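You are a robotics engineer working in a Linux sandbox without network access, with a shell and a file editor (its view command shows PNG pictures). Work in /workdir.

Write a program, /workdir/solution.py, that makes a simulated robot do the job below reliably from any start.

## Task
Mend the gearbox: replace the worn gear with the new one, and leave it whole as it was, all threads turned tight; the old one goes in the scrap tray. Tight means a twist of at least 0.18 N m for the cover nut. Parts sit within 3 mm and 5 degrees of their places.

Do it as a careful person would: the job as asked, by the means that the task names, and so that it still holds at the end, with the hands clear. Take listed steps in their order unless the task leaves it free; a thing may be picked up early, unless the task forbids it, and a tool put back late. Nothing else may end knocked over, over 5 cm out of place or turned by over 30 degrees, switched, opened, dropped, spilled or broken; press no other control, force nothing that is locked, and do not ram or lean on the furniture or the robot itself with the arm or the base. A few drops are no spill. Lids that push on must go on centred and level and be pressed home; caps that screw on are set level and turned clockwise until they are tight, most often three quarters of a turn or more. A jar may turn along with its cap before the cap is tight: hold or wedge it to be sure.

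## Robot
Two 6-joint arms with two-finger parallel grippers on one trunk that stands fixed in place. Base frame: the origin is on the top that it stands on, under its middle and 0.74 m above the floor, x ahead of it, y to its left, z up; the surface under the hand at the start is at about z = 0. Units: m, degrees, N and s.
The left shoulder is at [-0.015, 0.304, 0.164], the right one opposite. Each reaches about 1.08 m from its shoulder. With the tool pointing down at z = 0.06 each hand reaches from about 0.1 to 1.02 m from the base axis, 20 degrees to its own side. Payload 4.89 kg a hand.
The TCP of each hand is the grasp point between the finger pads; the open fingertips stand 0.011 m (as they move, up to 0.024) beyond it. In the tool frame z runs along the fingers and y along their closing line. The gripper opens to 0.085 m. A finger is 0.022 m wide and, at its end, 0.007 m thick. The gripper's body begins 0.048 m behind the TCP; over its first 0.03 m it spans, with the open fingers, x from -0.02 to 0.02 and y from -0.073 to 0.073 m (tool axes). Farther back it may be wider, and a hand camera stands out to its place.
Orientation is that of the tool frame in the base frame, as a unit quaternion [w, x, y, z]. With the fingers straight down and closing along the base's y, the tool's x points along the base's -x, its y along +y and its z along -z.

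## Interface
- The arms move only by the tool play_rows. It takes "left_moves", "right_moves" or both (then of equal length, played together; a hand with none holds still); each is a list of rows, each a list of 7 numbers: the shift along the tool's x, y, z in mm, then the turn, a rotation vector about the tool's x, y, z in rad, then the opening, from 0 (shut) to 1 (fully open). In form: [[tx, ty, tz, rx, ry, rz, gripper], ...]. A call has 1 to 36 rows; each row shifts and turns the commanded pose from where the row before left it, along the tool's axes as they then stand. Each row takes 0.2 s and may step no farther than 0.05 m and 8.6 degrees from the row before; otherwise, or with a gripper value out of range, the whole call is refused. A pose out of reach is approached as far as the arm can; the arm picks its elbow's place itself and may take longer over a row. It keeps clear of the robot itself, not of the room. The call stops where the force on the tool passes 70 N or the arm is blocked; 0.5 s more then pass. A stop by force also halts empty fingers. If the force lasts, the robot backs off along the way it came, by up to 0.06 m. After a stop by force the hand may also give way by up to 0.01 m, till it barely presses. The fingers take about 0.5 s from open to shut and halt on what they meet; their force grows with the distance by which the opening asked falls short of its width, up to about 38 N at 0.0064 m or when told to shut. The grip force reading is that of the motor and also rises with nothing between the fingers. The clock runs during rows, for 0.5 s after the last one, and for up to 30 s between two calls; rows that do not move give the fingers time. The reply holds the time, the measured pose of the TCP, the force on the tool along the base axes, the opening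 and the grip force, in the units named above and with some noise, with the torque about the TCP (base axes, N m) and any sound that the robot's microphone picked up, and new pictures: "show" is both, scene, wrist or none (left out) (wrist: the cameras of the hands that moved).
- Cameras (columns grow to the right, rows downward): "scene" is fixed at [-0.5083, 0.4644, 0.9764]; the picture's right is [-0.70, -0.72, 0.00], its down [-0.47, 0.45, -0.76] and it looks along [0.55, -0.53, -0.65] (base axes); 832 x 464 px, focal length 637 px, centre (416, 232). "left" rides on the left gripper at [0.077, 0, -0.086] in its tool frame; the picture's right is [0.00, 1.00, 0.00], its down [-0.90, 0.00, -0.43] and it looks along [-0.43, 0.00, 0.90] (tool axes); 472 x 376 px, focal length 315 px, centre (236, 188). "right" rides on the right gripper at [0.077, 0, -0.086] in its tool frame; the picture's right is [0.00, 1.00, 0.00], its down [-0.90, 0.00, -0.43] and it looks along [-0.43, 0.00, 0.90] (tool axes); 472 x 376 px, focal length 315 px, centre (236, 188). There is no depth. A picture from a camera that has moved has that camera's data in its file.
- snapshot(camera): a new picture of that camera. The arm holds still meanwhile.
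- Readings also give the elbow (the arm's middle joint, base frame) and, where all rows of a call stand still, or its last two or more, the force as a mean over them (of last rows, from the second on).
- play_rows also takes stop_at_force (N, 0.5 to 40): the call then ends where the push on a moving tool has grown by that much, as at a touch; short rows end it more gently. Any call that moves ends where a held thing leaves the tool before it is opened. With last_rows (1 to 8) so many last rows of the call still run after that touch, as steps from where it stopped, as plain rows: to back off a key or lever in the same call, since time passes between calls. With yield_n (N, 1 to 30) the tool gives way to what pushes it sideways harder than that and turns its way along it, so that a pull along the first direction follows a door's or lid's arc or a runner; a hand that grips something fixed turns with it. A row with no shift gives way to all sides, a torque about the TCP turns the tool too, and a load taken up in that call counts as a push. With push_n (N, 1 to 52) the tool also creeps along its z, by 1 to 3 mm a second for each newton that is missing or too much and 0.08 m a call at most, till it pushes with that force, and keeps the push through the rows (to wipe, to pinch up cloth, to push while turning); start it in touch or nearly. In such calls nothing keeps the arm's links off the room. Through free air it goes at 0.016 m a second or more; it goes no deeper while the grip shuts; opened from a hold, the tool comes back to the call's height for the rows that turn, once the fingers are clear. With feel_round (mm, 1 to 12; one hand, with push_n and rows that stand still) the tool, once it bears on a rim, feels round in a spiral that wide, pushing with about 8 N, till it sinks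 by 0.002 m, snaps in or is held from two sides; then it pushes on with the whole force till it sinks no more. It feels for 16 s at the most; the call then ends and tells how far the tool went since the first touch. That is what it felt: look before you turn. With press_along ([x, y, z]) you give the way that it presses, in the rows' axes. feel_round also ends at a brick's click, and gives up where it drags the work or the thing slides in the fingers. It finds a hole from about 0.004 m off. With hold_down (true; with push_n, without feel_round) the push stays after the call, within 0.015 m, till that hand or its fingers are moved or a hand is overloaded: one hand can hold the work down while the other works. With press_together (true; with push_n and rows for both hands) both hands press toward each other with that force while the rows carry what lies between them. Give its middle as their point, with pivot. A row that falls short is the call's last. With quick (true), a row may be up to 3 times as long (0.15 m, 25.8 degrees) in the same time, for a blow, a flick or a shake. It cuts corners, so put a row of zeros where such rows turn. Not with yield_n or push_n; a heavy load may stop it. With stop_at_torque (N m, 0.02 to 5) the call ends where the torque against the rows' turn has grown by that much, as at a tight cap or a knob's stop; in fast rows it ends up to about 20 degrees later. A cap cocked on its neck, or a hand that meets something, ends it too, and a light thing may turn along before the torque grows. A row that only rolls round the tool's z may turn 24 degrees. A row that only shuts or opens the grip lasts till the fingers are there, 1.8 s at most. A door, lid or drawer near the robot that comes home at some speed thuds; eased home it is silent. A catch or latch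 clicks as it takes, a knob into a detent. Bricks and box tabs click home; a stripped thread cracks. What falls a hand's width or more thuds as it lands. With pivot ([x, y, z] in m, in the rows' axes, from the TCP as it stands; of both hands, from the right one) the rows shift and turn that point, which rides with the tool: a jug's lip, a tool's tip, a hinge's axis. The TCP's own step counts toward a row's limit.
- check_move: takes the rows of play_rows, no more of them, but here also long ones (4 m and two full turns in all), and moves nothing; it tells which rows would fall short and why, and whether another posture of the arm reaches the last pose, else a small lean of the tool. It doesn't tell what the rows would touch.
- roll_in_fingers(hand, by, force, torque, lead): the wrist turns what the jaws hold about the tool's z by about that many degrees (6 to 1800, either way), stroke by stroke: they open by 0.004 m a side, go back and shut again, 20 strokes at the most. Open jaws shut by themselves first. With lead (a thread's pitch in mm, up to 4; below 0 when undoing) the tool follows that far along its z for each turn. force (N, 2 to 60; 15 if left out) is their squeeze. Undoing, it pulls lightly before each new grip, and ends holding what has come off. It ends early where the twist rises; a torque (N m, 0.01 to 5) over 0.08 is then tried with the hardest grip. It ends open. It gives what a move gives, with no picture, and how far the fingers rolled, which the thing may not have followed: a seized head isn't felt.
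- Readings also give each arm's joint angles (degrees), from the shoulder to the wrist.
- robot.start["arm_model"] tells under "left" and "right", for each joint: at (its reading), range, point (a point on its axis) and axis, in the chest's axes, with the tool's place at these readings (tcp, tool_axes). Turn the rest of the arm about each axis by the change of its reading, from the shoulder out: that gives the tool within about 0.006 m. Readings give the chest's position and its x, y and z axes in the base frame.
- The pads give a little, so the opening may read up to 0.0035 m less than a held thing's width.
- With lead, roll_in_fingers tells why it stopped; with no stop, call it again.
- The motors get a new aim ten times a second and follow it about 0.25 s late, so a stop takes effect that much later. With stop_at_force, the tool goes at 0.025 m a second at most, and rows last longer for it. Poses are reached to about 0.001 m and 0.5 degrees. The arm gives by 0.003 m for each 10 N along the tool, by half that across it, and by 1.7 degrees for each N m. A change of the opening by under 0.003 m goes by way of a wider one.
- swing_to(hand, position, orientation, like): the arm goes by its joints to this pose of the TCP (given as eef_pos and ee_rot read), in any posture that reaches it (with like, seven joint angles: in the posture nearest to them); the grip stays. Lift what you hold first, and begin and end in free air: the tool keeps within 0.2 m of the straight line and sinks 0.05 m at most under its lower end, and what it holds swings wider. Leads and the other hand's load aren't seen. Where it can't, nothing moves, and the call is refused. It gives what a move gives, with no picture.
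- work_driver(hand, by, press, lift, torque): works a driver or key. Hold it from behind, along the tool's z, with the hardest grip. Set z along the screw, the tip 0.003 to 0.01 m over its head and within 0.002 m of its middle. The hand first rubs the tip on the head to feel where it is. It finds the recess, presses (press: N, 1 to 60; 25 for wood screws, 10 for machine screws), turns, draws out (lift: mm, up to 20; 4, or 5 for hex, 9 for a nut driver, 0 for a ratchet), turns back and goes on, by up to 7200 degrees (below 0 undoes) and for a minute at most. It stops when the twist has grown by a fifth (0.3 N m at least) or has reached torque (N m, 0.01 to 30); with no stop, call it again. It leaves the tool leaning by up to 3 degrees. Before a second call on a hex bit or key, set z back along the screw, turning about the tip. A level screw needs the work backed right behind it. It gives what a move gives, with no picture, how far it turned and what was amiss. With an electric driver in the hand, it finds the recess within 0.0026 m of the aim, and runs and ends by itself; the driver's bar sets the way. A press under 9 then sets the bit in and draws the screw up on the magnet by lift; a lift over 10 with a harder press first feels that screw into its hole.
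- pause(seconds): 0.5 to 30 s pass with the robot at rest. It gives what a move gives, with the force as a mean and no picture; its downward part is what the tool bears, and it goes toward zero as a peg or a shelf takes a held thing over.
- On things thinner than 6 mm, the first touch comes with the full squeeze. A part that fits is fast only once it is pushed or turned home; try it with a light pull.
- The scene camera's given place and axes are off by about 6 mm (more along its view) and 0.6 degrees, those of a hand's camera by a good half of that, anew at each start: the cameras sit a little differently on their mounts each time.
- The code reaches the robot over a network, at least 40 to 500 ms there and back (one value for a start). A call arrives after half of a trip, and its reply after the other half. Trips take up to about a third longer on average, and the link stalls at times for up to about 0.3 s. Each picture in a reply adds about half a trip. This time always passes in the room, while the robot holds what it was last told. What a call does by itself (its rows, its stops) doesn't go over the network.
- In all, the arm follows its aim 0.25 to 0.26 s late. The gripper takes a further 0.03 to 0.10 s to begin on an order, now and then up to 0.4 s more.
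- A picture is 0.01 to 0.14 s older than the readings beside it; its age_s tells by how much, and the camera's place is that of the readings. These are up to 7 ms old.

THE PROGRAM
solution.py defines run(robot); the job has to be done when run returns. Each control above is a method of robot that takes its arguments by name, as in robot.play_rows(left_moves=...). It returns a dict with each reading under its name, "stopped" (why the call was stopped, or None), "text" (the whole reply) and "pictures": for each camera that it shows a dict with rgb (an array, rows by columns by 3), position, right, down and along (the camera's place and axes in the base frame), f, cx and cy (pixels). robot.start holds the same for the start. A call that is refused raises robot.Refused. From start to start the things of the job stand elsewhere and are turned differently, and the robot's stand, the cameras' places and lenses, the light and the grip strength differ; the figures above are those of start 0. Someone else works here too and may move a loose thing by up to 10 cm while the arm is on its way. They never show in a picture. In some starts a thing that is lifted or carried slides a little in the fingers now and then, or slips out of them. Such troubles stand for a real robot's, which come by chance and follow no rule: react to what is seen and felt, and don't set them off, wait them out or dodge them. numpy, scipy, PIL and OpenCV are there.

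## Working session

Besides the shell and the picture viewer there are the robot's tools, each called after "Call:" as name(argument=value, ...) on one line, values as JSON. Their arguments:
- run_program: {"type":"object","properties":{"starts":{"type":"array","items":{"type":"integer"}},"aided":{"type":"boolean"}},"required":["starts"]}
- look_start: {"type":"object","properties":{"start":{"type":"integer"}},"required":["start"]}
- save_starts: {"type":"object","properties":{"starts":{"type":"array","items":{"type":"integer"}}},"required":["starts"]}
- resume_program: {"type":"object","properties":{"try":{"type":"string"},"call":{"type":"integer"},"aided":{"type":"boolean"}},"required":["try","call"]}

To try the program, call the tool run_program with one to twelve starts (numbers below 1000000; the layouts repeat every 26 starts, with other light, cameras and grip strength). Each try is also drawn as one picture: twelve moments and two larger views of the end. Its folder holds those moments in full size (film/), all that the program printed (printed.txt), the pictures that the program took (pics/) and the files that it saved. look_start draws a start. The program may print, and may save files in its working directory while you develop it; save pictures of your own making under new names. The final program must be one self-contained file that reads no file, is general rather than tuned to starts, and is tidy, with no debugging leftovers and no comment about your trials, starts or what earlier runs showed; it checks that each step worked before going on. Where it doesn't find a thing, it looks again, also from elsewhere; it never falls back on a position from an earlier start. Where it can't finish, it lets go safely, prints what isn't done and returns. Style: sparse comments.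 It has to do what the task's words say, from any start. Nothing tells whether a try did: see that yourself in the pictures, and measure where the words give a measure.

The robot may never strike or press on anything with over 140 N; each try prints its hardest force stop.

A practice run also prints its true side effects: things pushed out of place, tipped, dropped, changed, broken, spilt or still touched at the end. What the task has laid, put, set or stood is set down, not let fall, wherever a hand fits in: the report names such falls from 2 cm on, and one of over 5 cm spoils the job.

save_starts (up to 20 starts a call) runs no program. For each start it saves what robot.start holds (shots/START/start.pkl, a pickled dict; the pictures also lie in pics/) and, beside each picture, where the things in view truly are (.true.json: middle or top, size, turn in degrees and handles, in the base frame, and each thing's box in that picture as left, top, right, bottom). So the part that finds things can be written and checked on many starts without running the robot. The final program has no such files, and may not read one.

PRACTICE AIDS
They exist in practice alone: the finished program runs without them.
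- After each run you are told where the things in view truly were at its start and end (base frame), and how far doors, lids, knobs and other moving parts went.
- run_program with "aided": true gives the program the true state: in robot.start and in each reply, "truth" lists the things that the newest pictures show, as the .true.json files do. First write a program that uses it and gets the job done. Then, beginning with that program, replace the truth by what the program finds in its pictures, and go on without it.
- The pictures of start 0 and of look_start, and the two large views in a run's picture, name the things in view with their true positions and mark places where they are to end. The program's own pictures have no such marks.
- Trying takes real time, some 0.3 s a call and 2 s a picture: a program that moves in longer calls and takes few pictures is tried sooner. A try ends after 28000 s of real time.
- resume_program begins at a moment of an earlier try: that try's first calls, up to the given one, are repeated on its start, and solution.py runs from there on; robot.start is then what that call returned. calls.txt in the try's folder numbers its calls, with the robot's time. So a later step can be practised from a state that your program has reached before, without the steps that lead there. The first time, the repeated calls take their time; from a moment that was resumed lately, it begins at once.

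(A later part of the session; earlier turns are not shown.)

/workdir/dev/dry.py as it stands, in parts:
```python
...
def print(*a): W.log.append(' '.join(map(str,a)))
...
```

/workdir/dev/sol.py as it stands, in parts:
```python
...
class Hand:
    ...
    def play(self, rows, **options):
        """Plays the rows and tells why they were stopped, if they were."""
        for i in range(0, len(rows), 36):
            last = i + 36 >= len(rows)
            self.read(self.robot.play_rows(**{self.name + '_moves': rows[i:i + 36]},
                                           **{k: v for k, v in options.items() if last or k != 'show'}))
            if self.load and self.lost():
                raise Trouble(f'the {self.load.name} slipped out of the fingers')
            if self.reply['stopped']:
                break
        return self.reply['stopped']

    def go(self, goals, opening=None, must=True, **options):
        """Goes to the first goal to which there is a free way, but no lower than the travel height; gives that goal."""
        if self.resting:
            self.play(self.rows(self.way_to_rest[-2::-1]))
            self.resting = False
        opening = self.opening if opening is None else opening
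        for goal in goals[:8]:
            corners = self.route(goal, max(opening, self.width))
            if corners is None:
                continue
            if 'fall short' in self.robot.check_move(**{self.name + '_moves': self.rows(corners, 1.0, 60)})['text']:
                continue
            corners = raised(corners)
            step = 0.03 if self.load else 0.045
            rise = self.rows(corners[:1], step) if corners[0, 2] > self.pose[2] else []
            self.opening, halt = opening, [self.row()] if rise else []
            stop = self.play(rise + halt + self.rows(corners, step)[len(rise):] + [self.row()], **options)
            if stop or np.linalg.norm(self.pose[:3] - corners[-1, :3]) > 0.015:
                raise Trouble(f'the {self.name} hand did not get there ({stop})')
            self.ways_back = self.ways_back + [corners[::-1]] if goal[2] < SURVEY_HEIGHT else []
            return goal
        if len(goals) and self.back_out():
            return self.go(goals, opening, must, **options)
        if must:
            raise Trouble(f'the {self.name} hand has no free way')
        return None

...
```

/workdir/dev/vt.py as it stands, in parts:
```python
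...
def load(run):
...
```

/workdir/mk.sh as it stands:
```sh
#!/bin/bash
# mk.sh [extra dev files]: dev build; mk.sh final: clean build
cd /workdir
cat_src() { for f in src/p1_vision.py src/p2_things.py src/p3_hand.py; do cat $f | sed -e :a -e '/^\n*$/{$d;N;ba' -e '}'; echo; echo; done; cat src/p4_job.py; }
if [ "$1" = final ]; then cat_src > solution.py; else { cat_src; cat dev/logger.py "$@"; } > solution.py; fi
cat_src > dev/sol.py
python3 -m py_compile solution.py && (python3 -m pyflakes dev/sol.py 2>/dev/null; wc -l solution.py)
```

View /workdir/dev/a.png

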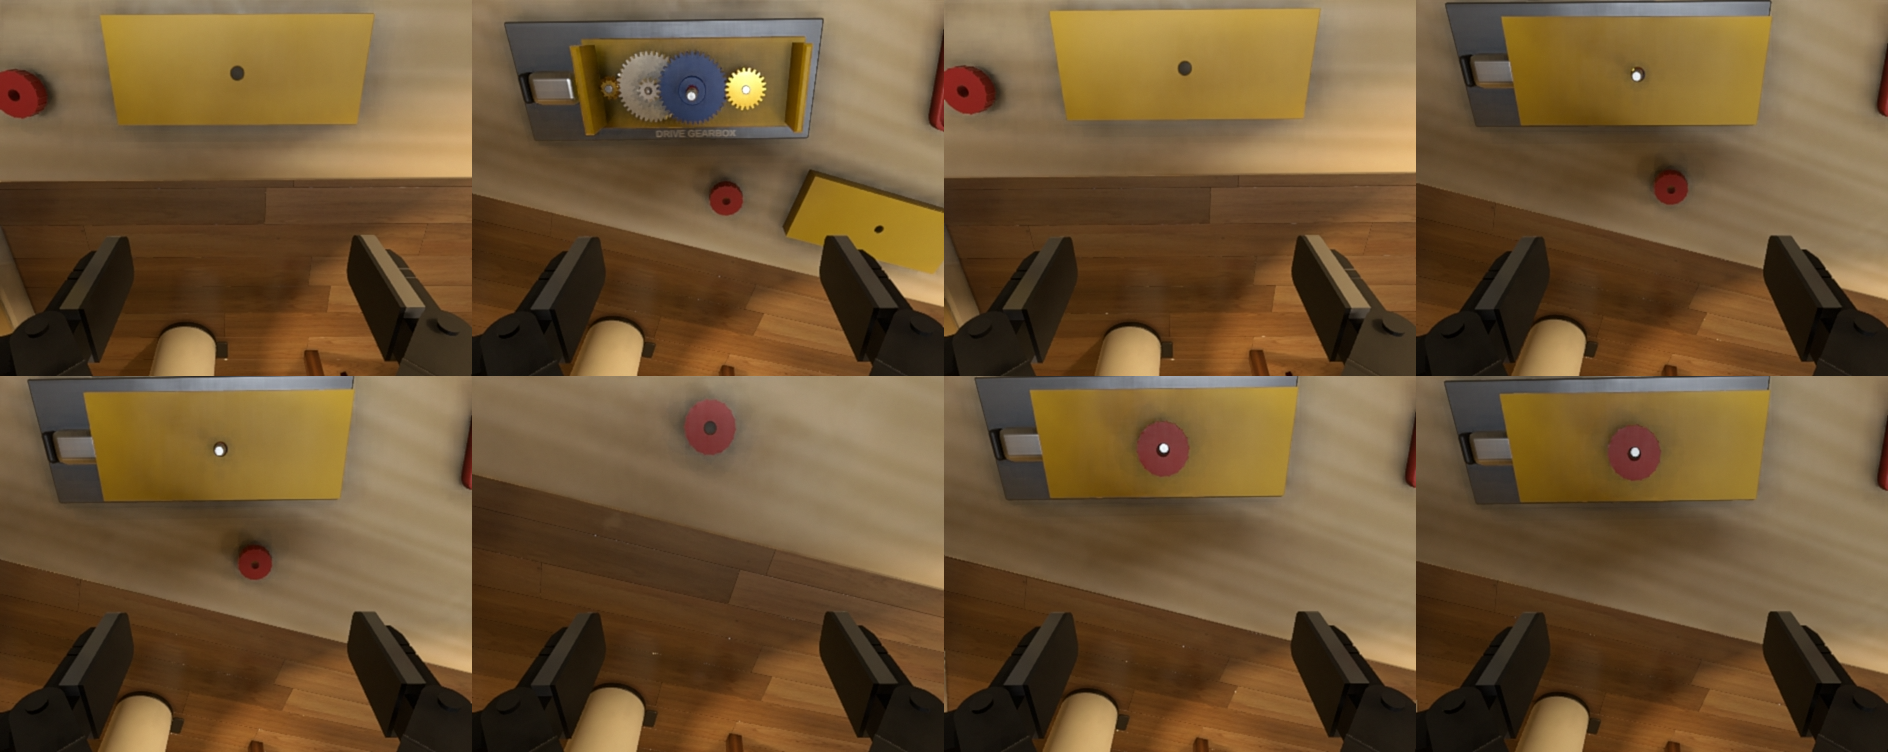

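Call:
run_program(starts=[272,273,274,275,276,277,278,279,280,281,282,283])

```text
start 272: the program ran to its end; ended at 664 s after 358 calls; force stops 0; side effects: none; picture: runs/040_start272/film.png
truly, at the start (base frame, m): gearbox housing middle [0.182, -0.015, 0.029], turned -109.0 degrees; new gear middle [0.15, 0.207, 0.013], turned -153.0 degrees; gearbox cover middle [0.176, -0.032, 0.04], turned -109.0 degrees; cover nut middle [0.176, -0.032, 0.054], turned -109.0 degrees; scrap tray top [0.191, -0.246, 0.004], turned -68.0 degrees; red jack plug middle [0.538, -0.431, 0.006], turned -90.0 degrees; gearbox leaflet middle [0.457, 0.017, 0.133], turned -98.0 degrees; green jack plug middle [0.538, -0.459, 0.006], turned -90.0 degrees; red patch lead middle [0.385, -0.43, 0.003]; green patch lead middle [0.385, -0.46, 0.003]; white jack plug middle [0.538, 0.411, 0.006], turned -90.0 degrees; yellow jack plug middle [0.538, 0.441, 0.006], turned -90.0 degrees; white patch lead middle [0.385, 0.41, 0.003]; blue jack plug middle [0.538, 0.471, 0.006], turned -90.0 degrees; yellow patch lead middle [0.385, 0.44, 0.003]
truly, at the end (base frame, m): gearbox housing middle [0.18, -0.013, 0.029], turned -109.0 degrees; gearbox cover middle [0.174, -0.03, 0.039], turned -109.0 degrees; cover nut middle [0.174, -0.03, 0.054], turned -112.0 degrees; worn gear middle [0.194, -0.247, 0.013], turned -106.0 degrees; scrap tray top [0.191, -0.246, 0.004], turned -68.0 degrees; scrap tray middle [0.191, -0.246, 0.006], turned -68.0 degrees; gearbox leaflet middle [0.457, 0.017, 0.133], turned -98.0 degrees; spares tray middle [0.189, 0.187, 0.006], turned -85.0 degrees; red jack plug middle [0.232, -0.431, 0.006], turned -90.0 degrees;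 green jack plug middle [0.232, -0.459, 0.006], turned -90.0 degrees; red patch lead middle [0.385, -0.43, 0.003]
The cover nut is tight at 0.32 N m.
The gearbox is mended.

start 273: the program ran to its end; ended at 645 s after 358 calls; force stops 1, the hardest at 70 N; side effects: none; picture: runs/040_start273/film.png
truly, at the start (base frame, m): gearbox housing middle [0.133, 0.006, 0.029], turned 94.0 degrees; new gear middle [0.082, -0.273, 0.009], turned -129.0 degrees; gearbox cover middle [0.132, 0.024, 0.04], turned 94.0 degrees; cover nut middle [0.132, 0.024, 0.054], turned 94.0 degrees; scrap tray top [0.074, 0.216, 0.004], turned 75.0 degrees
truly, at the end (base frame, m): gearbox housing middle [0.132, 0.007, 0.029], turned 94.0 degrees; new gear middle [0.132, -0.001, 0.028], turned -78.0 degrees; idler gear middle [0.13, 0.025, 0.035], turned -41.0 degrees; gearbox cover middle [0.13, 0.025, 0.039], turned 95.0 degrees; cover nut middle [0.13, 0.025, 0.054], turned 115.0 degrees; worn gear middle [0.075, 0.217, 0.013], turned 99.0 degrees; scrap tray top [0.074, 0.216, 0.004], turned 75.0 degrees; scrap tray middle [0.074, 0.216, 0.006], turned 75.0 degrees; spares tray middle [0.058, -0.185, 0.006], turned 88.0 degrees; gearbox leaflet middle [-0.217, -0.001, 0.133], turned 79.0 degrees
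Trouble: the fingers missed the idler.
The cover nut is tight at 0.32 N m.
The gearbox is mended.

start 274: the program ran to its end; ended at 634 s after 353 calls; force stops 0; side effects: none; picture: runs/040_start274/film.png
truly, at the start (base frame, m): gearbox housing middle [0.126, 0.095, 0.029], turned -81.0 degrees; new gear middle [0.24, 0.171, 0.009], turned 127.0 degrees; gearbox cover middle [0.128, 0.077, 0.04], turned -81.0 degrees; cover nut middle [0.128, 0.077, 0.054], turned -81.0 degrees; gearbox leaflet middle [0.418, 0.128, 0.133], turned -94.0 degrees; white patch lead middle [0.385, 0.51, 0.003]; yellow patch lead middle [0.385, 0.54, 0.003]; white jack plug middle [0.538, 0.511, 0.006], turned -90.0 degrees; yellow jack plug middle [0.538, 0.541, 0.006], turned -90.0 degrees; blue patch lead middle [0.385, 0.57, 0.003]; blue jack plug middle [0.538, 0.571, 0.006], turned -90.0 degrees; scrap tray middle [0.165, -0.104, 0.006], turned -100.0 degrees; spares tray middle [0.192, 0.314, 0.006], turned -95.0 degrees
truly, at the end (base frame, m): gearbox housing middle [0.123, 0.096, 0.029], turned -82.0 degrees; gearbox cover middle [0.126, 0.078, 0.039], turned -82.0 degrees; cover nut middle [0.126, 0.078, 0.054], turned -23.0 degrees; worn gear middle [0.165, -0.108, 0.013], turned -88.0 degrees; scrap tray top [0.165, -0.105, 0.004], turned -100.0 degrees; scrap tray middle [0.165, -0.105, 0.006], turned -100.0 degrees; gearbox leaflet middle [0.418, 0.128, 0.133], turned -94.0 degrees; spares tray middle [0.192, 0.314, 0.006], turned -95.0 degrees; red jack plug middle [0.232, -0.331, 0.006], turned -90.0 degrees
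The cover nut is tight at 0.31 N m.
The gearbox is mended.

start 275: the program ran to its end; ended at 566 s after 329 calls; force stops 0; side effects: none; picture: runs/040_start275/film.png
truly, at the start (base frame, m): gearbox housing middle [0.109, 0.038, 0.029], turned -89.0 degrees; new gear middle [0.246, 0.129, 0.009], turned -123.0 degrees; gearbox cover middle [0.109, 0.02, 0.04], turned -89.0 degrees; cover nut middle [0.109, 0.02, 0.054], turned -89.0 degrees; gearbox leaflet middle [0.444, 0.008, 0.133], turned -90.0 degrees; white jack plug middle [0.538, 0.461, 0.006], turned -90.0 degrees; yellow jack plug middle [0.538, 0.491, 0.006], turned -90.0 degrees; blue jack plug middle [0.538, 0.521, 0.006], turned -90.0 degrees; white patch lead middle [0.385, 0.46, 0.003]; yellow patch lead middle [0.385, 0.49, 0.003]; blue patch lead middle [0.385, 0.52, 0.003]; red jack plug middle [0.538, -0.381, 0.006], turned -90.0 degrees; green jack plug middle [0.538, -0.409, 0.006], turned -90.0 degrees; red patch lead middle [0.385, -0.38, 0.003]; green patch lead middle [0.385, -0.41, 0.003]
truly, at the end (base frame, m): gearbox housing middle [0.108, 0.039, 0.029], turned -89.0 degrees; gearbox cover middle [0.108, 0.021, 0.039], turned -89.0 degrees; cover nut middle [0.108, 0.021, 0.054], turned -36.0 degrees; worn gear middle [0.138, -0.168, 0.013], turned -91.0 degrees; scrap tray top [0.138, -0.168, 0.004], turned -81.0 degrees; scrap tray middle [0.138, -0.168, 0.006], turned -81.0 degrees; spares tray middle [0.142, 0.244, 0.006], turned -91.0 degrees; gearbox leaflet middle [0.444, 0.008, 0.133], turned -90.0 degrees; red jack plug middle [0.232, -0.381, 0.006], turned -90.0 degrees; green jack plug middle [0.232, -0.409, 0.006], turned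 -90.0 degrees
The cover nut is tight at 0.31 N m.
The gearbox is mended.

start 276: the program ran to its end; ended at 692 s after 367 calls; force stops 0; side effects: none; picture: runs/040_start276/film.png
truly, at the start (base frame, m): gearbox housing middle [0.219, -0.018, 0.029], turned -93.0 degrees; new gear middle [0.032, 0.171, 0.009], turned 77.0 degrees; gearbox cover middle [0.218, -0.036, 0.04], turned -93.0 degrees; cover nut middle [0.218, -0.036, 0.054], turned -93.0 degrees; scrap tray top [0.198, -0.223, 0.004], turned -81.0 degrees; gearbox leaflet middle [0.456, 0.013, 0.133], turned -102.0 degrees; red jack plug middle [0.538, -0.431, 0.006], turned -90.0 degrees; green jack plug middle [0.538, -0.459, 0.006], turned -90.0 degrees; red patch lead middle [0.385, -0.43, 0.003]; green patch lead middle [0.385, -0.46, 0.003]; white jack plug middle [0.538, 0.411, 0.006], turned -90.0 degrees; scrap tray middle [0.198, -0.223, 0.006], turned -81.0 degrees
truly, at the end (base frame, m): gearbox housing middle [0.217, -0.019, 0.029], turned -95.0 degrees; new gear middle [0.217, -0.011, 0.028], turned 160.0 degrees; idler gear middle [0.216, -0.037, 0.035], turned -4.0 degrees; gearbox cover middle [0.215, -0.037, 0.039], turned -95.0 degrees; cover nut middle [0.216, -0.037, 0.054], turned 24.0 degrees; worn gear middle [0.197, -0.22, 0.013], turned -91.0 degrees; scrap tray top [0.198, -0.223, 0.004], turned -81.0 degrees; gearbox leaflet middle [0.456, 0.013, 0.133], turned -102.0 degrees; scrap tray middle [0.198, -0.223, 0.006], turned -81.0 degrees; spares tray middle [0.175, 0.186, 0.006], turned -103.0 degrees; red jack plug middle [0.232, -0.431, 0.006], turned -90.0 degrees; red patch lead middle [0.385, -0.43, 0.003]; green jack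 plug middle [0.232, -0.459, 0.006], turned -90.0 degrees; green patch lead middle [0.385, -0.46, 0.003]
The cover nut is tight at 0.29 N m.
The gearbox is mended.

start 277: the program ran to its end; ended at 566 s after 320 calls; force stops 0; side effects: none; picture: runs/040_start277/film.png
truly, at the start (base frame, m): gearbox housing middle [0.117, -0.124, 0.029], turned -104.0 degrees; new gear middle [0.232, -0.13, 0.009], turned 171.0 degrees; gearbox cover middle [0.113, -0.142, 0.04], turned -104.0 degrees; cover nut middle [0.113, -0.142, 0.054], turned -104.0 degrees; gearbox leaflet middle [0.417, -0.092, 0.133], turned -84.0 degrees; red patch lead middle [0.385, -0.53, 0.003]; green patch lead middle [0.385, -0.56, 0.003]; spares tray middle [0.188, 0.12, 0.006], turned -69.0 degrees; red jack plug middle [0.538, -0.531, 0.006], turned -90.0 degrees; green jack plug middle [0.538, -0.559, 0.006], turned -90.0 degrees; scrap tray middle [0.196, -0.348, 0.006], turned -90.0 degrees; white patch lead middle [0.385, 0.31, 0.003]; yellow patch lead middle [0.385, 0.34, 0.003]; white jack plug middle [0.538, 0.311, 0.006], turned -90.0 degrees; white jack plug middle [0.232, 0.311, 0.006], turned -90.0 degrees
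truly, at the end (base frame, m): gearbox housing middle [0.116, -0.124, 0.029], turned -105.0 degrees; gearbox cover middle [0.112, -0.141, 0.039], turned -105.0 degrees; cover nut middle [0.111, -0.141, 0.054], turned -35.0 degrees; worn gear middle [0.195, -0.346, 0.013], turned -121.0 degrees; scrap tray top [0.196, -0.348, 0.004], turned -90.0 degrees; scrap tray middle [0.196, -0.348, 0.006], turned -90.0 degrees; gearbox leaflet middle [0.417, -0.092, 0.133], turned -84.0 degrees; spares tray middle [0.188, 0.12, 0.006], turned -69.0 degrees; red jack plug middle [0.232, -0.531, 0.006], turned -90.0 degrees; green jack plug middle [0.232, -0.559, 0.006], turned -90.0 degrees; red patch lead middle [0.385, -0.53, 0.003]
The cover nut is tight at 0.32 N m.
The gearbox is mended.

start 278: the program ran to its end; ended at 605 s after 358 calls; force stops 0; side effects: none; picture: runs/040_start278/film.png
truly, at the start (base frame, m): gearbox housing middle [0.195, -0.067, 0.029], turned -83.0 degrees; new gear middle [0.079, -0.049, 0.009], turned 76.0 degrees; gearbox cover middle [0.197, -0.085, 0.04], turned -83.0 degrees; cover nut middle [0.197, -0.085, 0.054], turned -83.0 degrees; scrap tray top [0.153, -0.259, 0.004], turned -99.0 degrees; gearbox leaflet middle [0.461, -0.086, 0.133], turned -95.0 degrees; green patch lead middle [0.385, -0.51, 0.003]; red patch lead middle [0.385, -0.48, 0.003]; green jack plug middle [0.538, -0.509, 0.006], turned -90.0 degrees; red jack plug middle [0.538, -0.481, 0.006], turned -90.0 degrees; spares tray middle [0.166, 0.15, 0.006], turned -84.0 degrees
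truly, at the end (base frame, m): gearbox housing middle [0.193, -0.065, 0.029], turned -84.0 degrees; gearbox cover middle [0.196, -0.083, 0.039], turned -84.0 degrees; cover nut middle [0.195, -0.083, 0.054], turned -69.0 degrees; worn gear middle [0.155, -0.259, 0.013], turned -91.0 degrees; scrap tray top [0.153, -0.259, 0.004], turned -99.0 degrees; gearbox leaflet middle [0.461, -0.086, 0.133], turned -95.0 degrees; scrap tray middle [0.153, -0.259, 0.006], turned -99.0 degrees; spares tray middle [0.166, 0.15, 0.006], turned -84.0 degrees; red jack plug middle [0.232, -0.481, 0.006], turned -90.0 degrees; red patch lead middle [0.385, -0.48, 0.003]; green jack plug middle [0.232, -0.509, 0.006], turned -90.0 degrees
The cover nut is tight at 0.31 N m.
The gearbox is mended.

start 279: the program ran to its end; ended at 719 s after 367 calls; force stops 0; side effects: none; picture: runs/040_start279/film.png
truly, at the start (base frame, m): gearbox housing middle [0.189, -0.007, 0.029], turned -99.0 degrees; new gear middle [0.246, 0.149, 0.009], turned -54.0 degrees; gearbox cover middle [0.186, -0.024, 0.04], turned -99.0 degrees; cover nut middle [0.186, -0.024, 0.054], turned -99.0 degrees; scrap tray top [0.172, -0.226, 0.004], turned -60.0 degrees; gearbox leaflet middle [0.409, -0.034, 0.133], turned -84.0 degrees; red jack plug middle [0.538, -0.431, 0.006], turned -90.0 degrees; green jack plug middle [0.538, -0.459, 0.006], turned -90.0 degrees; red patch lead middle [0.385, -0.43, 0.003]; white jack plug middle [0.538, 0.411, 0.006], turned -90.0 degrees; green patch lead middle [0.385, -0.46, 0.003]; yellow jack plug middle [0.538, 0.441, 0.006], turned -90.0 degrees; blue jack plug middle [0.538, 0.471, 0.006], turned -90.0 degrees; white patch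 lead middle [0.385, 0.41, 0.003]
truly, at the end (base frame, m): gearbox housing middle [0.189, -0.005, 0.029], turned -99.0 degrees; gearbox cover middle [0.186, -0.023, 0.039], turned -99.0 degrees; cover nut middle [0.186, -0.023, 0.054], turned -95.0 degrees; worn gear middle [0.174, -0.227, 0.013], turned -103.0 degrees; scrap tray top [0.172, -0.227, 0.004], turned -60.0 degrees; gearbox leaflet middle [0.409, -0.034, 0.133], turned -84.0 degrees; scrap tray middle [0.172, -0.227, 0.006], turned -60.0 degrees; spares tray middle [0.131, 0.198, 0.006], turned -97.0 degrees; red jack plug middle [0.232, -0.431, 0.006], turned -90.0 degrees; red patch lead middle [0.385, -0.43, 0.003]; green jack plug middle [0.232, -0.459, 0.006], turned -90.0 degrees
Trouble: something is in the way of the left hand.
The cover nut is tight at 0.29 N m.
The gearbox is mended.

start 280: the program ran to its end; ended at 633 s after 345 calls; force stops 0; side effects: none; picture: runs/040_start280/film.png
truly, at the start (base frame, m): gearbox housing middle [0.224, -0.017, 0.029], turned -90.0 degrees; new gear middle [0.09, 0.208, 0.009], turned 118.0 degrees; gearbox cover middle [0.224, -0.035, 0.04], turned -90.0 degrees; cover nut middle [0.224, -0.035, 0.054], turned -90.0 degrees; scrap tray top [0.187, -0.21, 0.004], turned -92.0 degrees; gearbox leaflet middle [0.444, -0.025, 0.133], turned -99.0 degrees; red jack plug middle [0.538, -0.431, 0.006], turned -90.0 degrees; green jack plug middle [0.538, -0.459, 0.006], turned -90.0 degrees; spares tray middle [0.184, 0.183, 0.006], turned -77.0 degrees; white patch lead middle [0.385, 0.41, 0.003]; white jack plug middle [0.538, 0.411, 0.006], turned -90.0 degrees; red patch lead middle [0.385, -0.43, 0.003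]; yellow patch lead middle [0.385, 0.44, 0.003]; yellow jack plug middle [0.538, 0.441, 0.006], turned -90.0 degrees; green patch lead middle [0.385, -0.46, 0.003]; blue patch lead middle [0.385, 0.47, 0.003]
truly, at the end (base frame, m): gearbox housing middle [0.222, -0.018, 0.029], turned -90.0 degrees; new gear middle [0.223, -0.01, 0.028], turned -156.0 degrees; idler gear middle [0.222, -0.036, 0.035], turned -15.0 degrees; gearbox cover middle [0.222, -0.037, 0.039], turned -90.0 degrees; cover nut middle [0.222, -0.036, 0.054], turned 141.0 degrees; worn gear middle [0.187, -0.211, 0.013], turned -89.0 degrees; scrap tray top [0.187, -0.21, 0.004], turned -92.0 degrees; gearbox leaflet middle [0.444, -0.025, 0.133], turned -99.0 degrees; scrap tray middle [0.187, -0.21, 0.006], turned -92.0 degrees; spares tray middle [0.184, 0.183, 0.006], turned -77.0 degrees; red jack plug middle [0.232, -0.431, 0.006], turned -90.0 degrees; red patch lead middle [0.385, -0.43, 0.003]; green jack plug middle [0.232, -0.459, 0.006], turned -90.0 degrees; green patch lead middle [0.385, -0.46, 0.003]
The cover nut is tight at 0.32 N m.
The gearbox is mended.

start 281: the program ran to its end; ended at 619 s after 367 calls; force stops 0; side effects: none; picture: runs/040_start281/film.png
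truly, at the start (base frame, m): gearbox housing middle [0.177, -0.013, 0.029], turned -67.0 degrees; new gear middle [0.143, 0.221, 0.013], turned -84.0 degrees; gearbox cover middle [0.184, -0.029, 0.04], turned -67.0 degrees; cover nut middle [0.184, -0.029, 0.054], turned -67.0 degrees; scrap tray top [0.073, -0.214, 0.004], turned -78.0 degrees; red jack plug middle [0.488, -0.431, 0.006], turned -90.0 degrees; green jack plug middle [0.488, -0.459, 0.006], turned -90.0 degrees; white jack plug middle [0.488, 0.411, 0.006], turned -90.0 degrees; gearbox leaflet middle [0.379, -0.037, 0.133], turned -87.0 degrees; yellow jack plug middle [0.488, 0.441, 0.006], turned -90.0 degrees; blue jack plug middle [0.488, 0.471, 0.006], turned -90.0 degrees; white patch lead middle [0.335, 0.41, 0.003]; yellow patch lead middle [0.335, 0.44, 0.003]; blue patch lead middle [0.335, 0.47, 0.003]
truly, at the end (base frame, m): gearbox housing middle [0.176, -0.012, 0.029], turned -67.0 degrees; gearbox cover middle [0.183, -0.029, 0.039], turned -67.0 degrees; cover nut middle [0.183, -0.028, 0.054], turned -56.0 degrees; worn gear middle [0.069, -0.212, 0.013], turned -68.0 degrees; scrap tray top [0.073, -0.214, 0.004], turned -78.0 degrees; gearbox leaflet middle [0.379, -0.037, 0.133], turned -87.0 degrees; spares tray middle [0.143, 0.221, 0.006], turned -84.0 degrees; scrap tray middle [0.073, -0.214, 0.006], turned -78.0 degrees; red jack plug middle [0.182, -0.431, 0.006], turned -90.0 degrees; red patch lead middle [0.335, -0.43, 0.003]
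The cover nut is tight at 0.36 N m.
The gearbox is mended.

start 282: the program ran to its end; ended at 625 s after 359 calls; force stops 0; side effects: none; picture: runs/040_start282/film.png
truly, at the start (base frame, m): gearbox housing middle [0.131, 0.09, 0.029], turned -68.0 degrees; new gear middle [0.259, 0.223, 0.009], turned 68.0 degrees; gearbox cover middle [0.138, 0.073, 0.04], turned -68.0 degrees; cover nut middle [0.138, 0.073, 0.054], turned -68.0 degrees; scrap tray top [0.17, -0.123, 0.004], turned -65.0 degrees; gearbox leaflet middle [0.417, 0.088, 0.133], turned -92.0 degrees; blue jack plug middle [0.538, 0.571, 0.006], turned -90.0 degrees; yellow jack plug middle [0.538, 0.541, 0.006], turned -90.0 degrees; blue patch lead middle [0.385, 0.57, 0.003]; yellow patch lead middle [0.385, 0.54, 0.003]; white jack plug middle [0.538, 0.511, 0.006], turned -90.0 degrees; white patch lead middle [0.385, 0.51, 0.003]; scrap tray middle [0.17, -0.123, 0.006], turned -65.0 degrees
truly, at the end (base frame, m): gearbox housing middle [0.13, 0.088, 0.029], turned -69.0 degrees; new gear middle [0.127, 0.096, 0.028], turned -1.0 degrees; idler gear middle [0.136, 0.071, 0.035], turned -115.0 degrees; gearbox cover middle [0.136, 0.072, 0.039], turned -69.0 degrees; cover nut middle [0.136, 0.072, 0.054], turned 95.0 degrees; worn gear middle [0.171, -0.122, 0.013], turned -77.0 degrees; scrap tray top [0.17, -0.124, 0.004], turned -65.0 degrees; gearbox leaflet middle [0.417, 0.088, 0.133], turned -92.0 degrees; scrap tray middle [0.17, -0.124, 0.006], turned -65.0 degrees; spares tray middle [0.197, 0.328, 0.006], turned -93.0 degrees; red jack plug middle [0.232, -0.331, 0.006], turned -90.0 degrees; white jack plug middle [0.232, 0.511,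 0.006], turned -90.0 degrees
The cover nut is tight at 0.37 N m.
The gearbox is mended.

start 283: the program ran to its end; ended at 741 s after 389 calls; force stops 0; side effects: none; picture: runs/040_start283/film.png
truly, at the start (base frame, m): gearbox housing middle [0.23, -0.019, 0.029], turned -115.0 degrees; new gear middle [0.183, 0.171, 0.013], turned 18.0 degrees; gearbox cover middle [0.222, -0.035, 0.04], turned -115.0 degrees; cover nut middle [0.222, -0.035, 0.054], turned -115.0 degrees; scrap tray top [0.137, -0.229, 0.004], turned -104.0 degrees; red jack plug middle [0.538, -0.431, 0.006], turned -90.0 degrees; green jack plug middle [0.538, -0.459, 0.006], turned -90.0 degrees; gearbox leaflet middle [0.448, -0.029, 0.133], turned -91.0 degrees; red patch lead middle [0.385, -0.43, 0.003]; green patch lead middle [0.385, -0.46, 0.003]; white jack plug middle [0.538, 0.411, 0.006], turned -90.0 degrees
truly, at the end (base frame, m): gearbox housing middle [0.227, -0.017, 0.029], turned -116.0 degrees; gearbox cover middle [0.219, -0.033, 0.039], turned -116.0 degrees; cover nut middle [0.219, -0.033, 0.054], turned -50.0 degrees; worn gear middle [0.138, -0.228, 0.013], turned -120.0 degrees; scrap tray top [0.137, -0.23, 0.004], turned -104.0 degrees; gearbox leaflet middle [0.448, -0.029, 0.133], turned -91.0 degrees; scrap tray middle [0.137, -0.23, 0.006], turned -104.0 degrees; spares tray middle [0.149, 0.195, 0.006], turned -88.0 degrees; red jack plug middle [0.232, -0.431, 0.006], turned -90.0 degrees; red patch lead middle [0.385, -0.43, 0.003]; green jack plug middle [0.232, -0.459, 0.006], turned -90.0 degrees; green patch lead middle [0.385, -0.46, 0.003]
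Trouble: the fingers missed the new gear.
The cover nut is tight at 0.28 N m.
The gearbox is mended.
```

```bash
cd /workdir; ls runs/040_start273/pics | grep png | tr '\n' ' '; echo; cat runs/040_start273/calls.txt | sed -n 195,260p | tr '\n' ';' | sed 's/play_rows/p/g;s/check_move/c/g'; grep -v 'play_rows$\|check_move$' runs/040_start273/calls.txt | head; cat runs/040_start273/pics/$(ls runs/040_start273/pics | grep json | tail -1) | head -30 | tr -d '\n ' | cut -c1-500; ./mk.sh
```

```text
000_left.png 000_right.png 000_scene.png 008_left.png 011_left.png 013_left.png 016_left.png 019_left.png 021_left.png 024_left.png 026_left.png 035_right.png 037_right.png 040_right.png 042_right.png 046_right.png 048_right.png 050_right.png 053_right.png 055_right.png 136_right.png 153_right.png 174_right.png 193_right.png 195_right.png 197_right.png 199_right.png 206_left.png 232_left.png 234_left.png 236_left.png 238_left.png 252_left.png 254_left.png 257_left.png 259_left.png 261_left.png 286_left.png 288_left.png 294_right.png 312_right.png 315_right.png 317_right.png 342_right.png 344_right.png 404_right.png 
195 365.3 s c;196 368.8 s p;197 369.4 s c;198 370.5 s p;199 371.1 s c;200 372.6 s p;201 373.1 s c;202 374.8 s p;203 375.2 s c;204 376.9 s p;205 380.2 s p;206 381.1 s p;207 383.5 s p;208 384.8 s p;209 386.1 s p;210 387.0 s p;211 388.3 s p;212 389.6 s p;213 393.2 s p;214 393.4 s c;215 394.8 s p;216 395.4 s c;217 397.0 s p;218 407.1 s c;219 408.8 s p;220 409.3 s c;221 410.9 s p;222 411.6 s c;223 413.3 s p;224 413.7 s c;225 415.4 s p;226 418.5 s p;227 419.4 s p;228 420.4 s p;229 422.7 s p;230 424.0 s p;231 424.9 s p;232 426.2 s p;233 427.3 s p;234 427.5 s c;235 431.9 s p;236 432.8 s p;237 433.7 s p;238 434.6 s p;239 435.5 s p;240 439.0 s p;241 442.5 s p;242 444.5 s p;243 445.4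 s p;244 446.6 s p;245 446.9 s c;246 450.2 s p;247 450.8 s c;248 451.9 s p;249 452.5 s c;250 455.3 s p;251 458.7 s p;252 462.1 s p;253 462.3 s c;254 465.0 s p;255 465.5 s c;256 468.8 s p;257 472.4 s p;258 473.3 s p;259 474.7 s p;260 475.8 s p;{"position":[0.1464,0.0353,0.2239],"right":[0.0894,-0.996,-0.0017],"down":[-0.8998,-0.0815,0.4285],"along":[-0.427,-0.0368,-0.9035],"f":314.7,"cx":236.0,"cy":188.0,"age_s":0.047}
1554 solution.py
```

Call:
run_program(starts=[273], aided=true)

```text
start 273: the program ran to its end; ended at 620 s after 346 calls; force stops 0; side effects: none; picture: runs/041_start273/film.png
truly, at the start (base frame, m): gearbox housing middle [0.133, 0.006, 0.029], turned 94.0 degrees; new gear middle [0.082, -0.273, 0.009], turned -129.0 degrees; gearbox cover middle [0.132, 0.024, 0.04], turned 94.0 degrees; cover nut middle [0.132, 0.024, 0.054], turned 94.0 degrees; scrap tray top [0.074, 0.216, 0.004], turned 75.0 degrees
truly, at the end (base frame, m): gearbox housing middle [0.133, 0.005, 0.029], turned 94.0 degrees; new gear middle [0.134, -0.004, 0.028], turned -80.0 degrees; idler gear middle [0.132, 0.023, 0.035], turned 117.0 degrees; gearbox cover middle [0.132, 0.022, 0.039], turned 94.0 degrees; cover nut middle [0.132, 0.022, 0.054], turned -82.0 degrees; worn gear middle [0.074, 0.215, 0.013], turned 90.0 degrees; scrap tray top [0.074, 0.216, 0.004], turned 75.0 degrees; scrap tray middle [0.074, 0.216, 0.006], turned 75.0 degrees; spares tray middle [0.058, -0.185, 0.006], turned 88.0 degrees; gearbox leaflet middle [-0.217, -0.001, 0.133], turned 79.0 degrees
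The cover nut is tight at 0.39 N m.
The gearbox is mended.
clock 620.0 calls 346 cpu 26
```

```bash
cd /workdir; python3 - <<'E'
import cv2,numpy as np,json
def L(r): return [(int(l.split()[0]),float(l.split()[1]),l.split()[3][0]) for l in open(f'runs/{r}/calls.txt') if l[0].isdigit()]
for r in ('040_start273','041_start273'):
    a=L(r); t=0; out=[]
    for n,s,k in a:
        if k=='p': out.append('%d:%.1f'%(n,s-t))
        t=s
    print(r,' '.join(out[:34])); print('   ...',' '.join(out[-92:]))
names=['236_left','238_left','252_left','254_left','257_left','259_left','261_left','286_left']
ims=[cv2.imread(f'runs/040_start273/pics/{n}.png') for n in names]
for n in names: print(n,json.load(open(f'runs/040_start273/pics/{n}.json'))['position'])
cv2.imwrite('dev/a.png',np.vstack([np.hstack(ims[:4]),np.hstack(ims[4:])]))
E
```

```text
040_start273 1:1.5 2:1.3 4:2.5 5:3.3 7:5.7 9:3.3 11:3.3 13:3.3 15:3.3 17:1.7 19:4.5 21:1.3 23:6.5 24:3.4 25:3.3 27:3.3 29:3.4 31:3.3 33:3.3 35:2.3 37:1.7 39:4.9 41:1.3 43:1.2 45:1.3 46:1.7 47:0.9 48:1.0 49:1.3 50:1.4 51:1.7 52:0.9 53:1.3 54:3.7
   ... 257:3.6 258:0.9 259:1.4 260:1.1 262:3.3 263:1.7 264:0.9 265:3.5 266:2.3 267:1.8 268:0.9 269:1.3 271:3.7 273:1.1 275:1.5 277:1.7 278:3.6 279:0.9 280:0.9 281:0.9 282:1.3 283:1.1 285:2.5 286:1.0 287:1.0 288:0.9 289:0.9 290:0.9 291:3.3 292:1.7 293:3.6 294:1.5 295:1.6 296:1.5 297:2.1 299:3.9 301:1.1 303:1.3 304:1.5 305:1.1 306:2.8 307:0.9 308:1.3 309:3.1 310:1.8 311:3.1 312:1.3 313:3.1 314:1.7 315:3.1 316:1.0 317:0.9 318:0.9 319:1.3 320:3.1 321:1.7 322:3.1 323:0.9 324:1.3 325:3.2 326:1.7 327:3.1 328:1.3 329:3.3 330:1.8 331:3.1 332:0.9 333:1.0 334:1.0 335:0.9 336:1.3 337:7.4 338:1.3 339:3.1 340:0.9 341:0.9 342:0.9 343:1.0 344:1.3 345:7.3 346:1.7 347:3.1 348:1.0 349:1.3 350:2.9 351:0.9 352:0.9 353:0.9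 354:1.0 355:0.9 356:1.2 358:2.7
041_start273 1:1.5 2:1.3 4:2.5 5:3.4 7:5.7 9:3.4 11:3.3 13:3.3 15:3.3 17:1.7 19:4.5 21:1.7 23:6.7 24:3.3 25:3.3 27:3.4 29:3.4 31:3.4 33:3.3 35:2.4 37:1.7 39:4.9 41:1.3 43:1.2 45:1.3 46:1.7 47:1.3 48:1.3 49:1.8 50:0.9 51:0.9 52:1.3 53:3.5 54:1.5
   ... 245:1.3 247:3.4 248:1.6 249:1.0 250:0.9 251:0.9 252:0.9 253:3.5 254:2.7 255:1.7 256:0.9 257:1.4 259:3.8 261:1.1 263:1.5 265:1.8 266:3.6 267:0.9 268:0.9 269:0.9 270:0.9 271:1.3 272:1.2 274:6.8 275:1.1 276:0.9 277:3.3 278:1.7 279:3.4 280:1.4 281:1.8 283:3.9 285:1.1 287:1.3 288:1.3 289:1.2 290:2.8 291:0.9 292:1.7 293:3.1 294:1.3 295:3.1 296:1.0 297:1.0 298:0.9 299:0.9 300:1.3 301:3.3 302:2.1 303:3.1 304:0.9 305:0.9 306:1.4 307:3.1 308:1.7 309:3.1 310:0.9 311:1.4 312:3.2 313:1.7 314:3.1 315:0.9 316:0.9 317:1.3 318:3.1 319:1.3 320:3.3 321:0.9 322:0.9 323:0.9 324:0.9 325:1.4 326:7.3 327:1.3 328:3.1 329:0.9 330:0.9 331:1.4 332:7.3 333:1.8 334:3.3 335:0.9 336:1.3 337:3.5 338:0.9 339:0.9 340:0.9 341:0.9 342:0.9 343:0.9 344:1.4 346:3.4
236_left [0.1965, 0.0271, 0.1849]
238_left [0.2, 0.0262, 0.1852]
252_left [0.1038, 0.0302, 0.2256]
254_left [0.1992, 0.0312, 0.1848]
257_left [0.2052, -0.0423, 0.1877]
259_left [0.1056, 0.0309, 0.2266]
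261_left [0.2083, -0.0442, 0.1822]
286_left [0.1039, 0.0294, 0.2254]
```

View /workdir/dev/a.png

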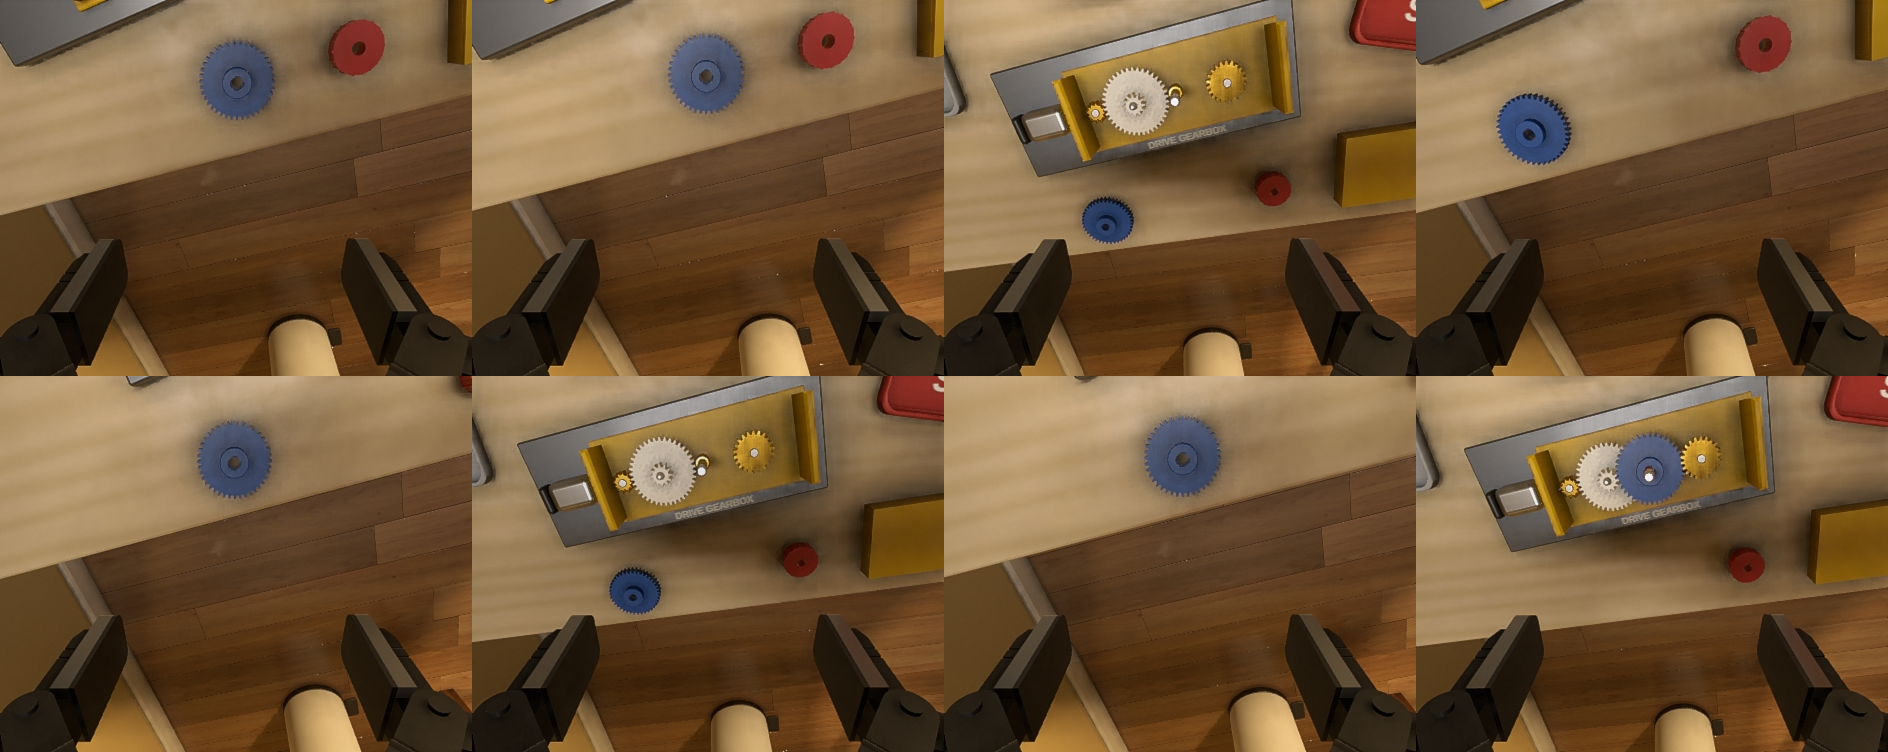

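```bash
cd /workdir; python3 - <<'E'
def L(r): return [(int(l.split()[0]),float(l.split()[1]),l.split()[3][0]) for l in open(f'runs/{r}/calls.txt') if l[0].isdigit()]
for r in ('040_start273',):
    a=L(r); t=0; out=[]
    for n,s,k in a:
        if k=='p': out.append('%d:%.1f'%(n,s-t))
        t=s
    print(r,' '.join(out[34:-92]))
E
grep -l 'LEAN' runs/*/trace.txt; grep -h 'blocked\|passed 70\|70 N' runs/*/trace.txt | cut -c1-330 | head -5; grep -n 'STEP' runs/041_start273/trace.txt | cut -c1-80; echo 'def run(robot): print(robot.start["text"][-300:])' > solution.py
```

```text
040_start273 55:1.5 56:1.8 57:3.5 58:0.9 59:1.3 60:3.5 61:1.6 62:1.5 63:1.7 64:3.5 65:0.9 66:1.8 67:3.5 68:1.5 69:1.8 70:3.6 71:0.9 72:1.6 73:3.5 74:1.5 75:1.7 76:3.5 77:0.9 78:0.9 79:1.3 80:3.5 81:1.6 82:1.7 83:3.5 84:0.9 85:0.9 86:0.9 87:1.0 88:1.3 89:3.5 90:1.5 91:1.8 92:3.5 93:0.9 94:0.9 95:0.9 96:1.0 97:1.3 98:3.5 99:1.5 100:1.5 101:1.3 103:2.1 104:3.2 105:3.5 106:2.8 107:0.9 108:1.3 110:2.4 112:3.3 113:2.5 114:0.9 115:2.1 116:1.5 118:2.9 119:3.4 120:3.5 121:2.7 122:0.9 123:1.3 125:3.8 127:3.3 128:2.0 129:0.9 130:2.3 131:1.3 132:0.9 133:1.3 134:2.1 136:3.7 137:3.0 138:3.6 139:2.7 140:0.8 141:1.3 143:2.3 145:3.4 146:2.3 147:2.3 148:1.3 149:0.9 150:1.0 151:1.8 153:3.2 154:2.8 155:3.5 156:2.9 157:1.0 158:1.3 160:1.7 162:1.7 164:1.1 166:2.3 168:2.3 169:3.3 170:3.4 172:3.0 175:4.8 176:3.1 177:0.9 178:1.0 179:2.3 180:1.3 181:0.9 182:1.5 183:1.3 185:4.9 186:1.5 187:1.0 188:0.9 189:0.9 190:3.5 191:3.3 192:2.0 193:0.9 194:1.3 196:3.5 198:1.1 200:1.5 202:1.7 204:1.7 205:3.3 206:0.9 207:2.4 208:1.3 209:1.3 210:0.9 211:1.3 212:1.3 213:3.6 215:1.4 217:1.6 219:1.7 221:1.6 223:1.7 225:1.7 226:3.1 227:0.9 228:1.0 229:2.3 230:1.3 231:0.9 232:1.3 233:1.1 235:4.4 236:0.9 237:0.9 238:0.9 239:0.9 240:3.5 241:3.5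 242:2.0 243:0.9 244:1.2 246:3.3 248:1.1 250:2.8 251:3.4 252:3.4 254:2.7 256:3.3
runs/017_start54/trace.txt
!! the left hand did not get there (stopped in row 9 (left hand): the arm was blocked (forearm on something outside); the commanded pose is now the measured one)
   #239 427s l r7  [224.3  60.4  71.2] az-30.4 t0.5 F [-0.4, 1.8, -1.0] T -0.03 w23.9 stops so far: 1, the hardest at 70 N | stopped in row 7 (left hand): the force on the tool passed its limit at 70 N (the readings are from after the s
!! Trouble: the left hand did not get there (stopped in row 7 (left hand): the force on the tool passed its limit at 70 N (the readings are from after the stop); the commanded pose is now the measured one).
   #240 429s l r2 stop_at=9 [222.5  60.2 100.5] az-30.4 t0.1 F [-0.7, 0.1, -13.2] T -0.01 w23.9 stops so far: 1, the hardest at 70 N
   #242 433s l r4  [220.8  59.   70.9] az-29.9 t0.4 F [-0.9, -0.6, -10.8] T -0.03 w23.9 stops so far: 2, the hardest at 70 N | stopped in row 4 (left hand): the force on the tool passed its limit at 70 N (the readings are from after the s
1:== STEP get_ready after call 0 clock 0
7:== STEP check_cameras after call 5 clock 8.9
55:== STEP take_off cover nut after call 41 clock 89.1
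129:== STEP take_off cover after call 108 clock 208.8
150:== STEP take_off idler after call 123 clock 237.4
175:== STEP discard worn gear after call 142 clock 274.3
210:== STEP put_on new gear after call 166 clock 312.4
253:== STEP put_on idler after call 198 clock 371.2
297:== STEP put_on cover after call 230 clock 416.1
337:== STEP put_on cover nut after call 259 clock 466.6
372:== STEP tighten cover nut after call 283 clock 507.0
```

Call:
resume_program(try="040_start273", call=358)

```text
start 273: the program ran to its end; ended at 642 s after 0 calls; force stops 0; side effects: none; picture: runs/042_start273/film.png
truly, at the start (base frame, m): gearbox housing middle [0.133, 0.006, 0.029], turned 94.0 degrees; new gear middle [0.082, -0.273, 0.009], turned -129.0 degrees; gearbox cover middle [0.132, 0.024, 0.04], turned 94.0 degrees; cover nut middle [0.132, 0.024, 0.054], turned 94.0 degrees; scrap tray top [0.074, 0.216, 0.004], turned 75.0 degrees
truly, at the end (base frame, m): gearbox housing middle [0.132, 0.007, 0.029], turned 94.0 degrees; gearbox cover middle [0.131, 0.025, 0.039], turned 94.0 degrees; cover nut middle [0.131, 0.025, 0.054], turned 114.0 degrees; worn gear middle [0.074, 0.215, 0.013], turned 98.0 degrees; scrap tray top [0.074, 0.216, 0.004], turned 75.0 degrees; scrap tray middle [0.074, 0.216, 0.006], turned 75.0 degrees; spares tray middle [0.058, -0.185, 0.006], turned 88.0 degrees; gearbox leaflet middle [-0.217, -0.001, 0.133], turned 79.0 degrees
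.0852
right_gripper_force: 0.0
right_joint angles: [71.5, -0.1, 0.0, 123.3, 123.5, 89.9, -113.6]
right_elbow: [0.0534, -0.4189, 0.589]
right joints allow a turn about the tool's z of: [50.0, -60.0]
chest position: [-0.0002, 0.0, 0.1641]
chest axes: [[1.0, 0.0, 0.0], [0.0, 1.0, 0.0], [0.0, 0.0, 1.0]]
```

```bash
cd /workdir; ./mk.sh final; grep -oh 'stopped in row.*' runs/*/trace.txt | sed 's/[0-9.]\+/N/g;s/left\|right/H/' | cut -c1-110 | sort | uniq -c | sort -rn | head; grep -h '^   #' runs/*/trace.txt | sed 's/.* w[0-9.]* \?//' | grep -v '^stopped in row\|^$\|check' | sed 's/[0-9.]\+/N/g;s/left\|right/H/' | cut -c1-120 | sort | uniq -c | sort -rn | head -20; grep -c . runs/041_start273/trace.txt; awk '/^   #/{ if (match($0,/F \[[^]]*\]/)) { s=substr($0,RSTART+3,RLENGTH-4); split(s,a,", "); f=sqrt(a[1]^2+a[2]^2+a[3]^2); if (f>17) print FILENAME, $0 } }' runs/035_*/trace.txt runs/041_*/trace.txt runs/028_*/trace.txt | cut -c1-170 | head -20
```

```text
1459 solution.py
     81 stopped in row N (H hand): the torque grew by the amount asked; the commanded pose is now the measured one
     49 stopped in row N (H hand): the force on the tool changed by as much as was asked; the commanded pose now lies 
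     12 stopped in row N (H hand): the held thing left the tool; the commanded pose is now the measured one
      7 stopped in row N (H hand): it sank and bears again, or is held from two si
      6 stopped in row N (H hand): the force on the tool passed its limit at N N (the readings are from after the s
      6 stopped in row N (H hand): it sank and bears again, or is held from two sides;
      5 stopped in row N (H hand): it sank and bears again, or is held from two sides; th
      5 stopped in row N (H hand): it sank and bears again, or is held from two side
      4 stopped in row N (H hand): the force on the tool passed its limit at N N (the readings are from after the stop
      4 stopped in row N (H hand): it sank and bears again, or is held from two sid
    285 stops so far: N, the hardest at N N
    122 hardest press of base, trunk or arm so far: N N | stops so far: N
     40 ith the tool turned by [-N
     26 as asked; the commanded pose now lies on the row's line, as far along as t
     23 as asked; the commanded pose now lies on the row's line, as far along as th
     22 H joints allow a turn about the tool's z of: [N, -N]
      7 H joints allow a turn about the tool's z of: [N, -N] | head pan, tilt: [-N, N]
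      6 stops so far: N, the hardest at N N | stopped in row N (H hand): the force on the tool passed its limit at N N (the read
      5 ent since the first touch: [-N, -N, -N] | stopped in row N (H hand): it sank and bears again, or is held from two si
      4 ould meet the robot's body; short by N m and N degrees)
      4 ent since the first touch: [N, N, -N] | stopped in row N (H hand): it sank and bears again, or is held from two sides;
      4 ent since the first touch: [-N, N, -N] | stopped in row N (H hand): it sank and bears again, or is held from two sid
      3 ent since the first touch: [N, N, N] | stopped in row N (H hand): it sank and bears again, or is held from two sides; th
      3 ent since the first touch: [N, N, -N] | stopped in row N (H hand): it sank and bears again, or is held from two sides; t
      2 the H forearm leant on something, up to N N | hardest press of base, trunk or arm so far: N N | stops so far: N | stoppe
      2 stops so far: N, the hardest at N N | stopped in row N (H hand): the torque grew by the amount asked; the commanded pose
      2 ith the tool turned by [N, N
      2 ent since the first touch: [N, -N, -N] | stopped in row N (H hand): it sank and bears again, or is held from two si
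      2 ent since the first touch: [-N, N, -N] | stopped in row N (H hand): it sank and bears again, or is held from two sides
      2 ent since the first touch: [-N, -N, -N] | stopped in row N (H hand): it sank and bears again, or is held from two side
445
runs/035_start229/trace.txt    #351 721s l r1 push_n=14 [181.4 -27.6  73.1] az165.1 t0.6 F [-2.8, 7.8, 15.5] T 0.33 w23.4 
```

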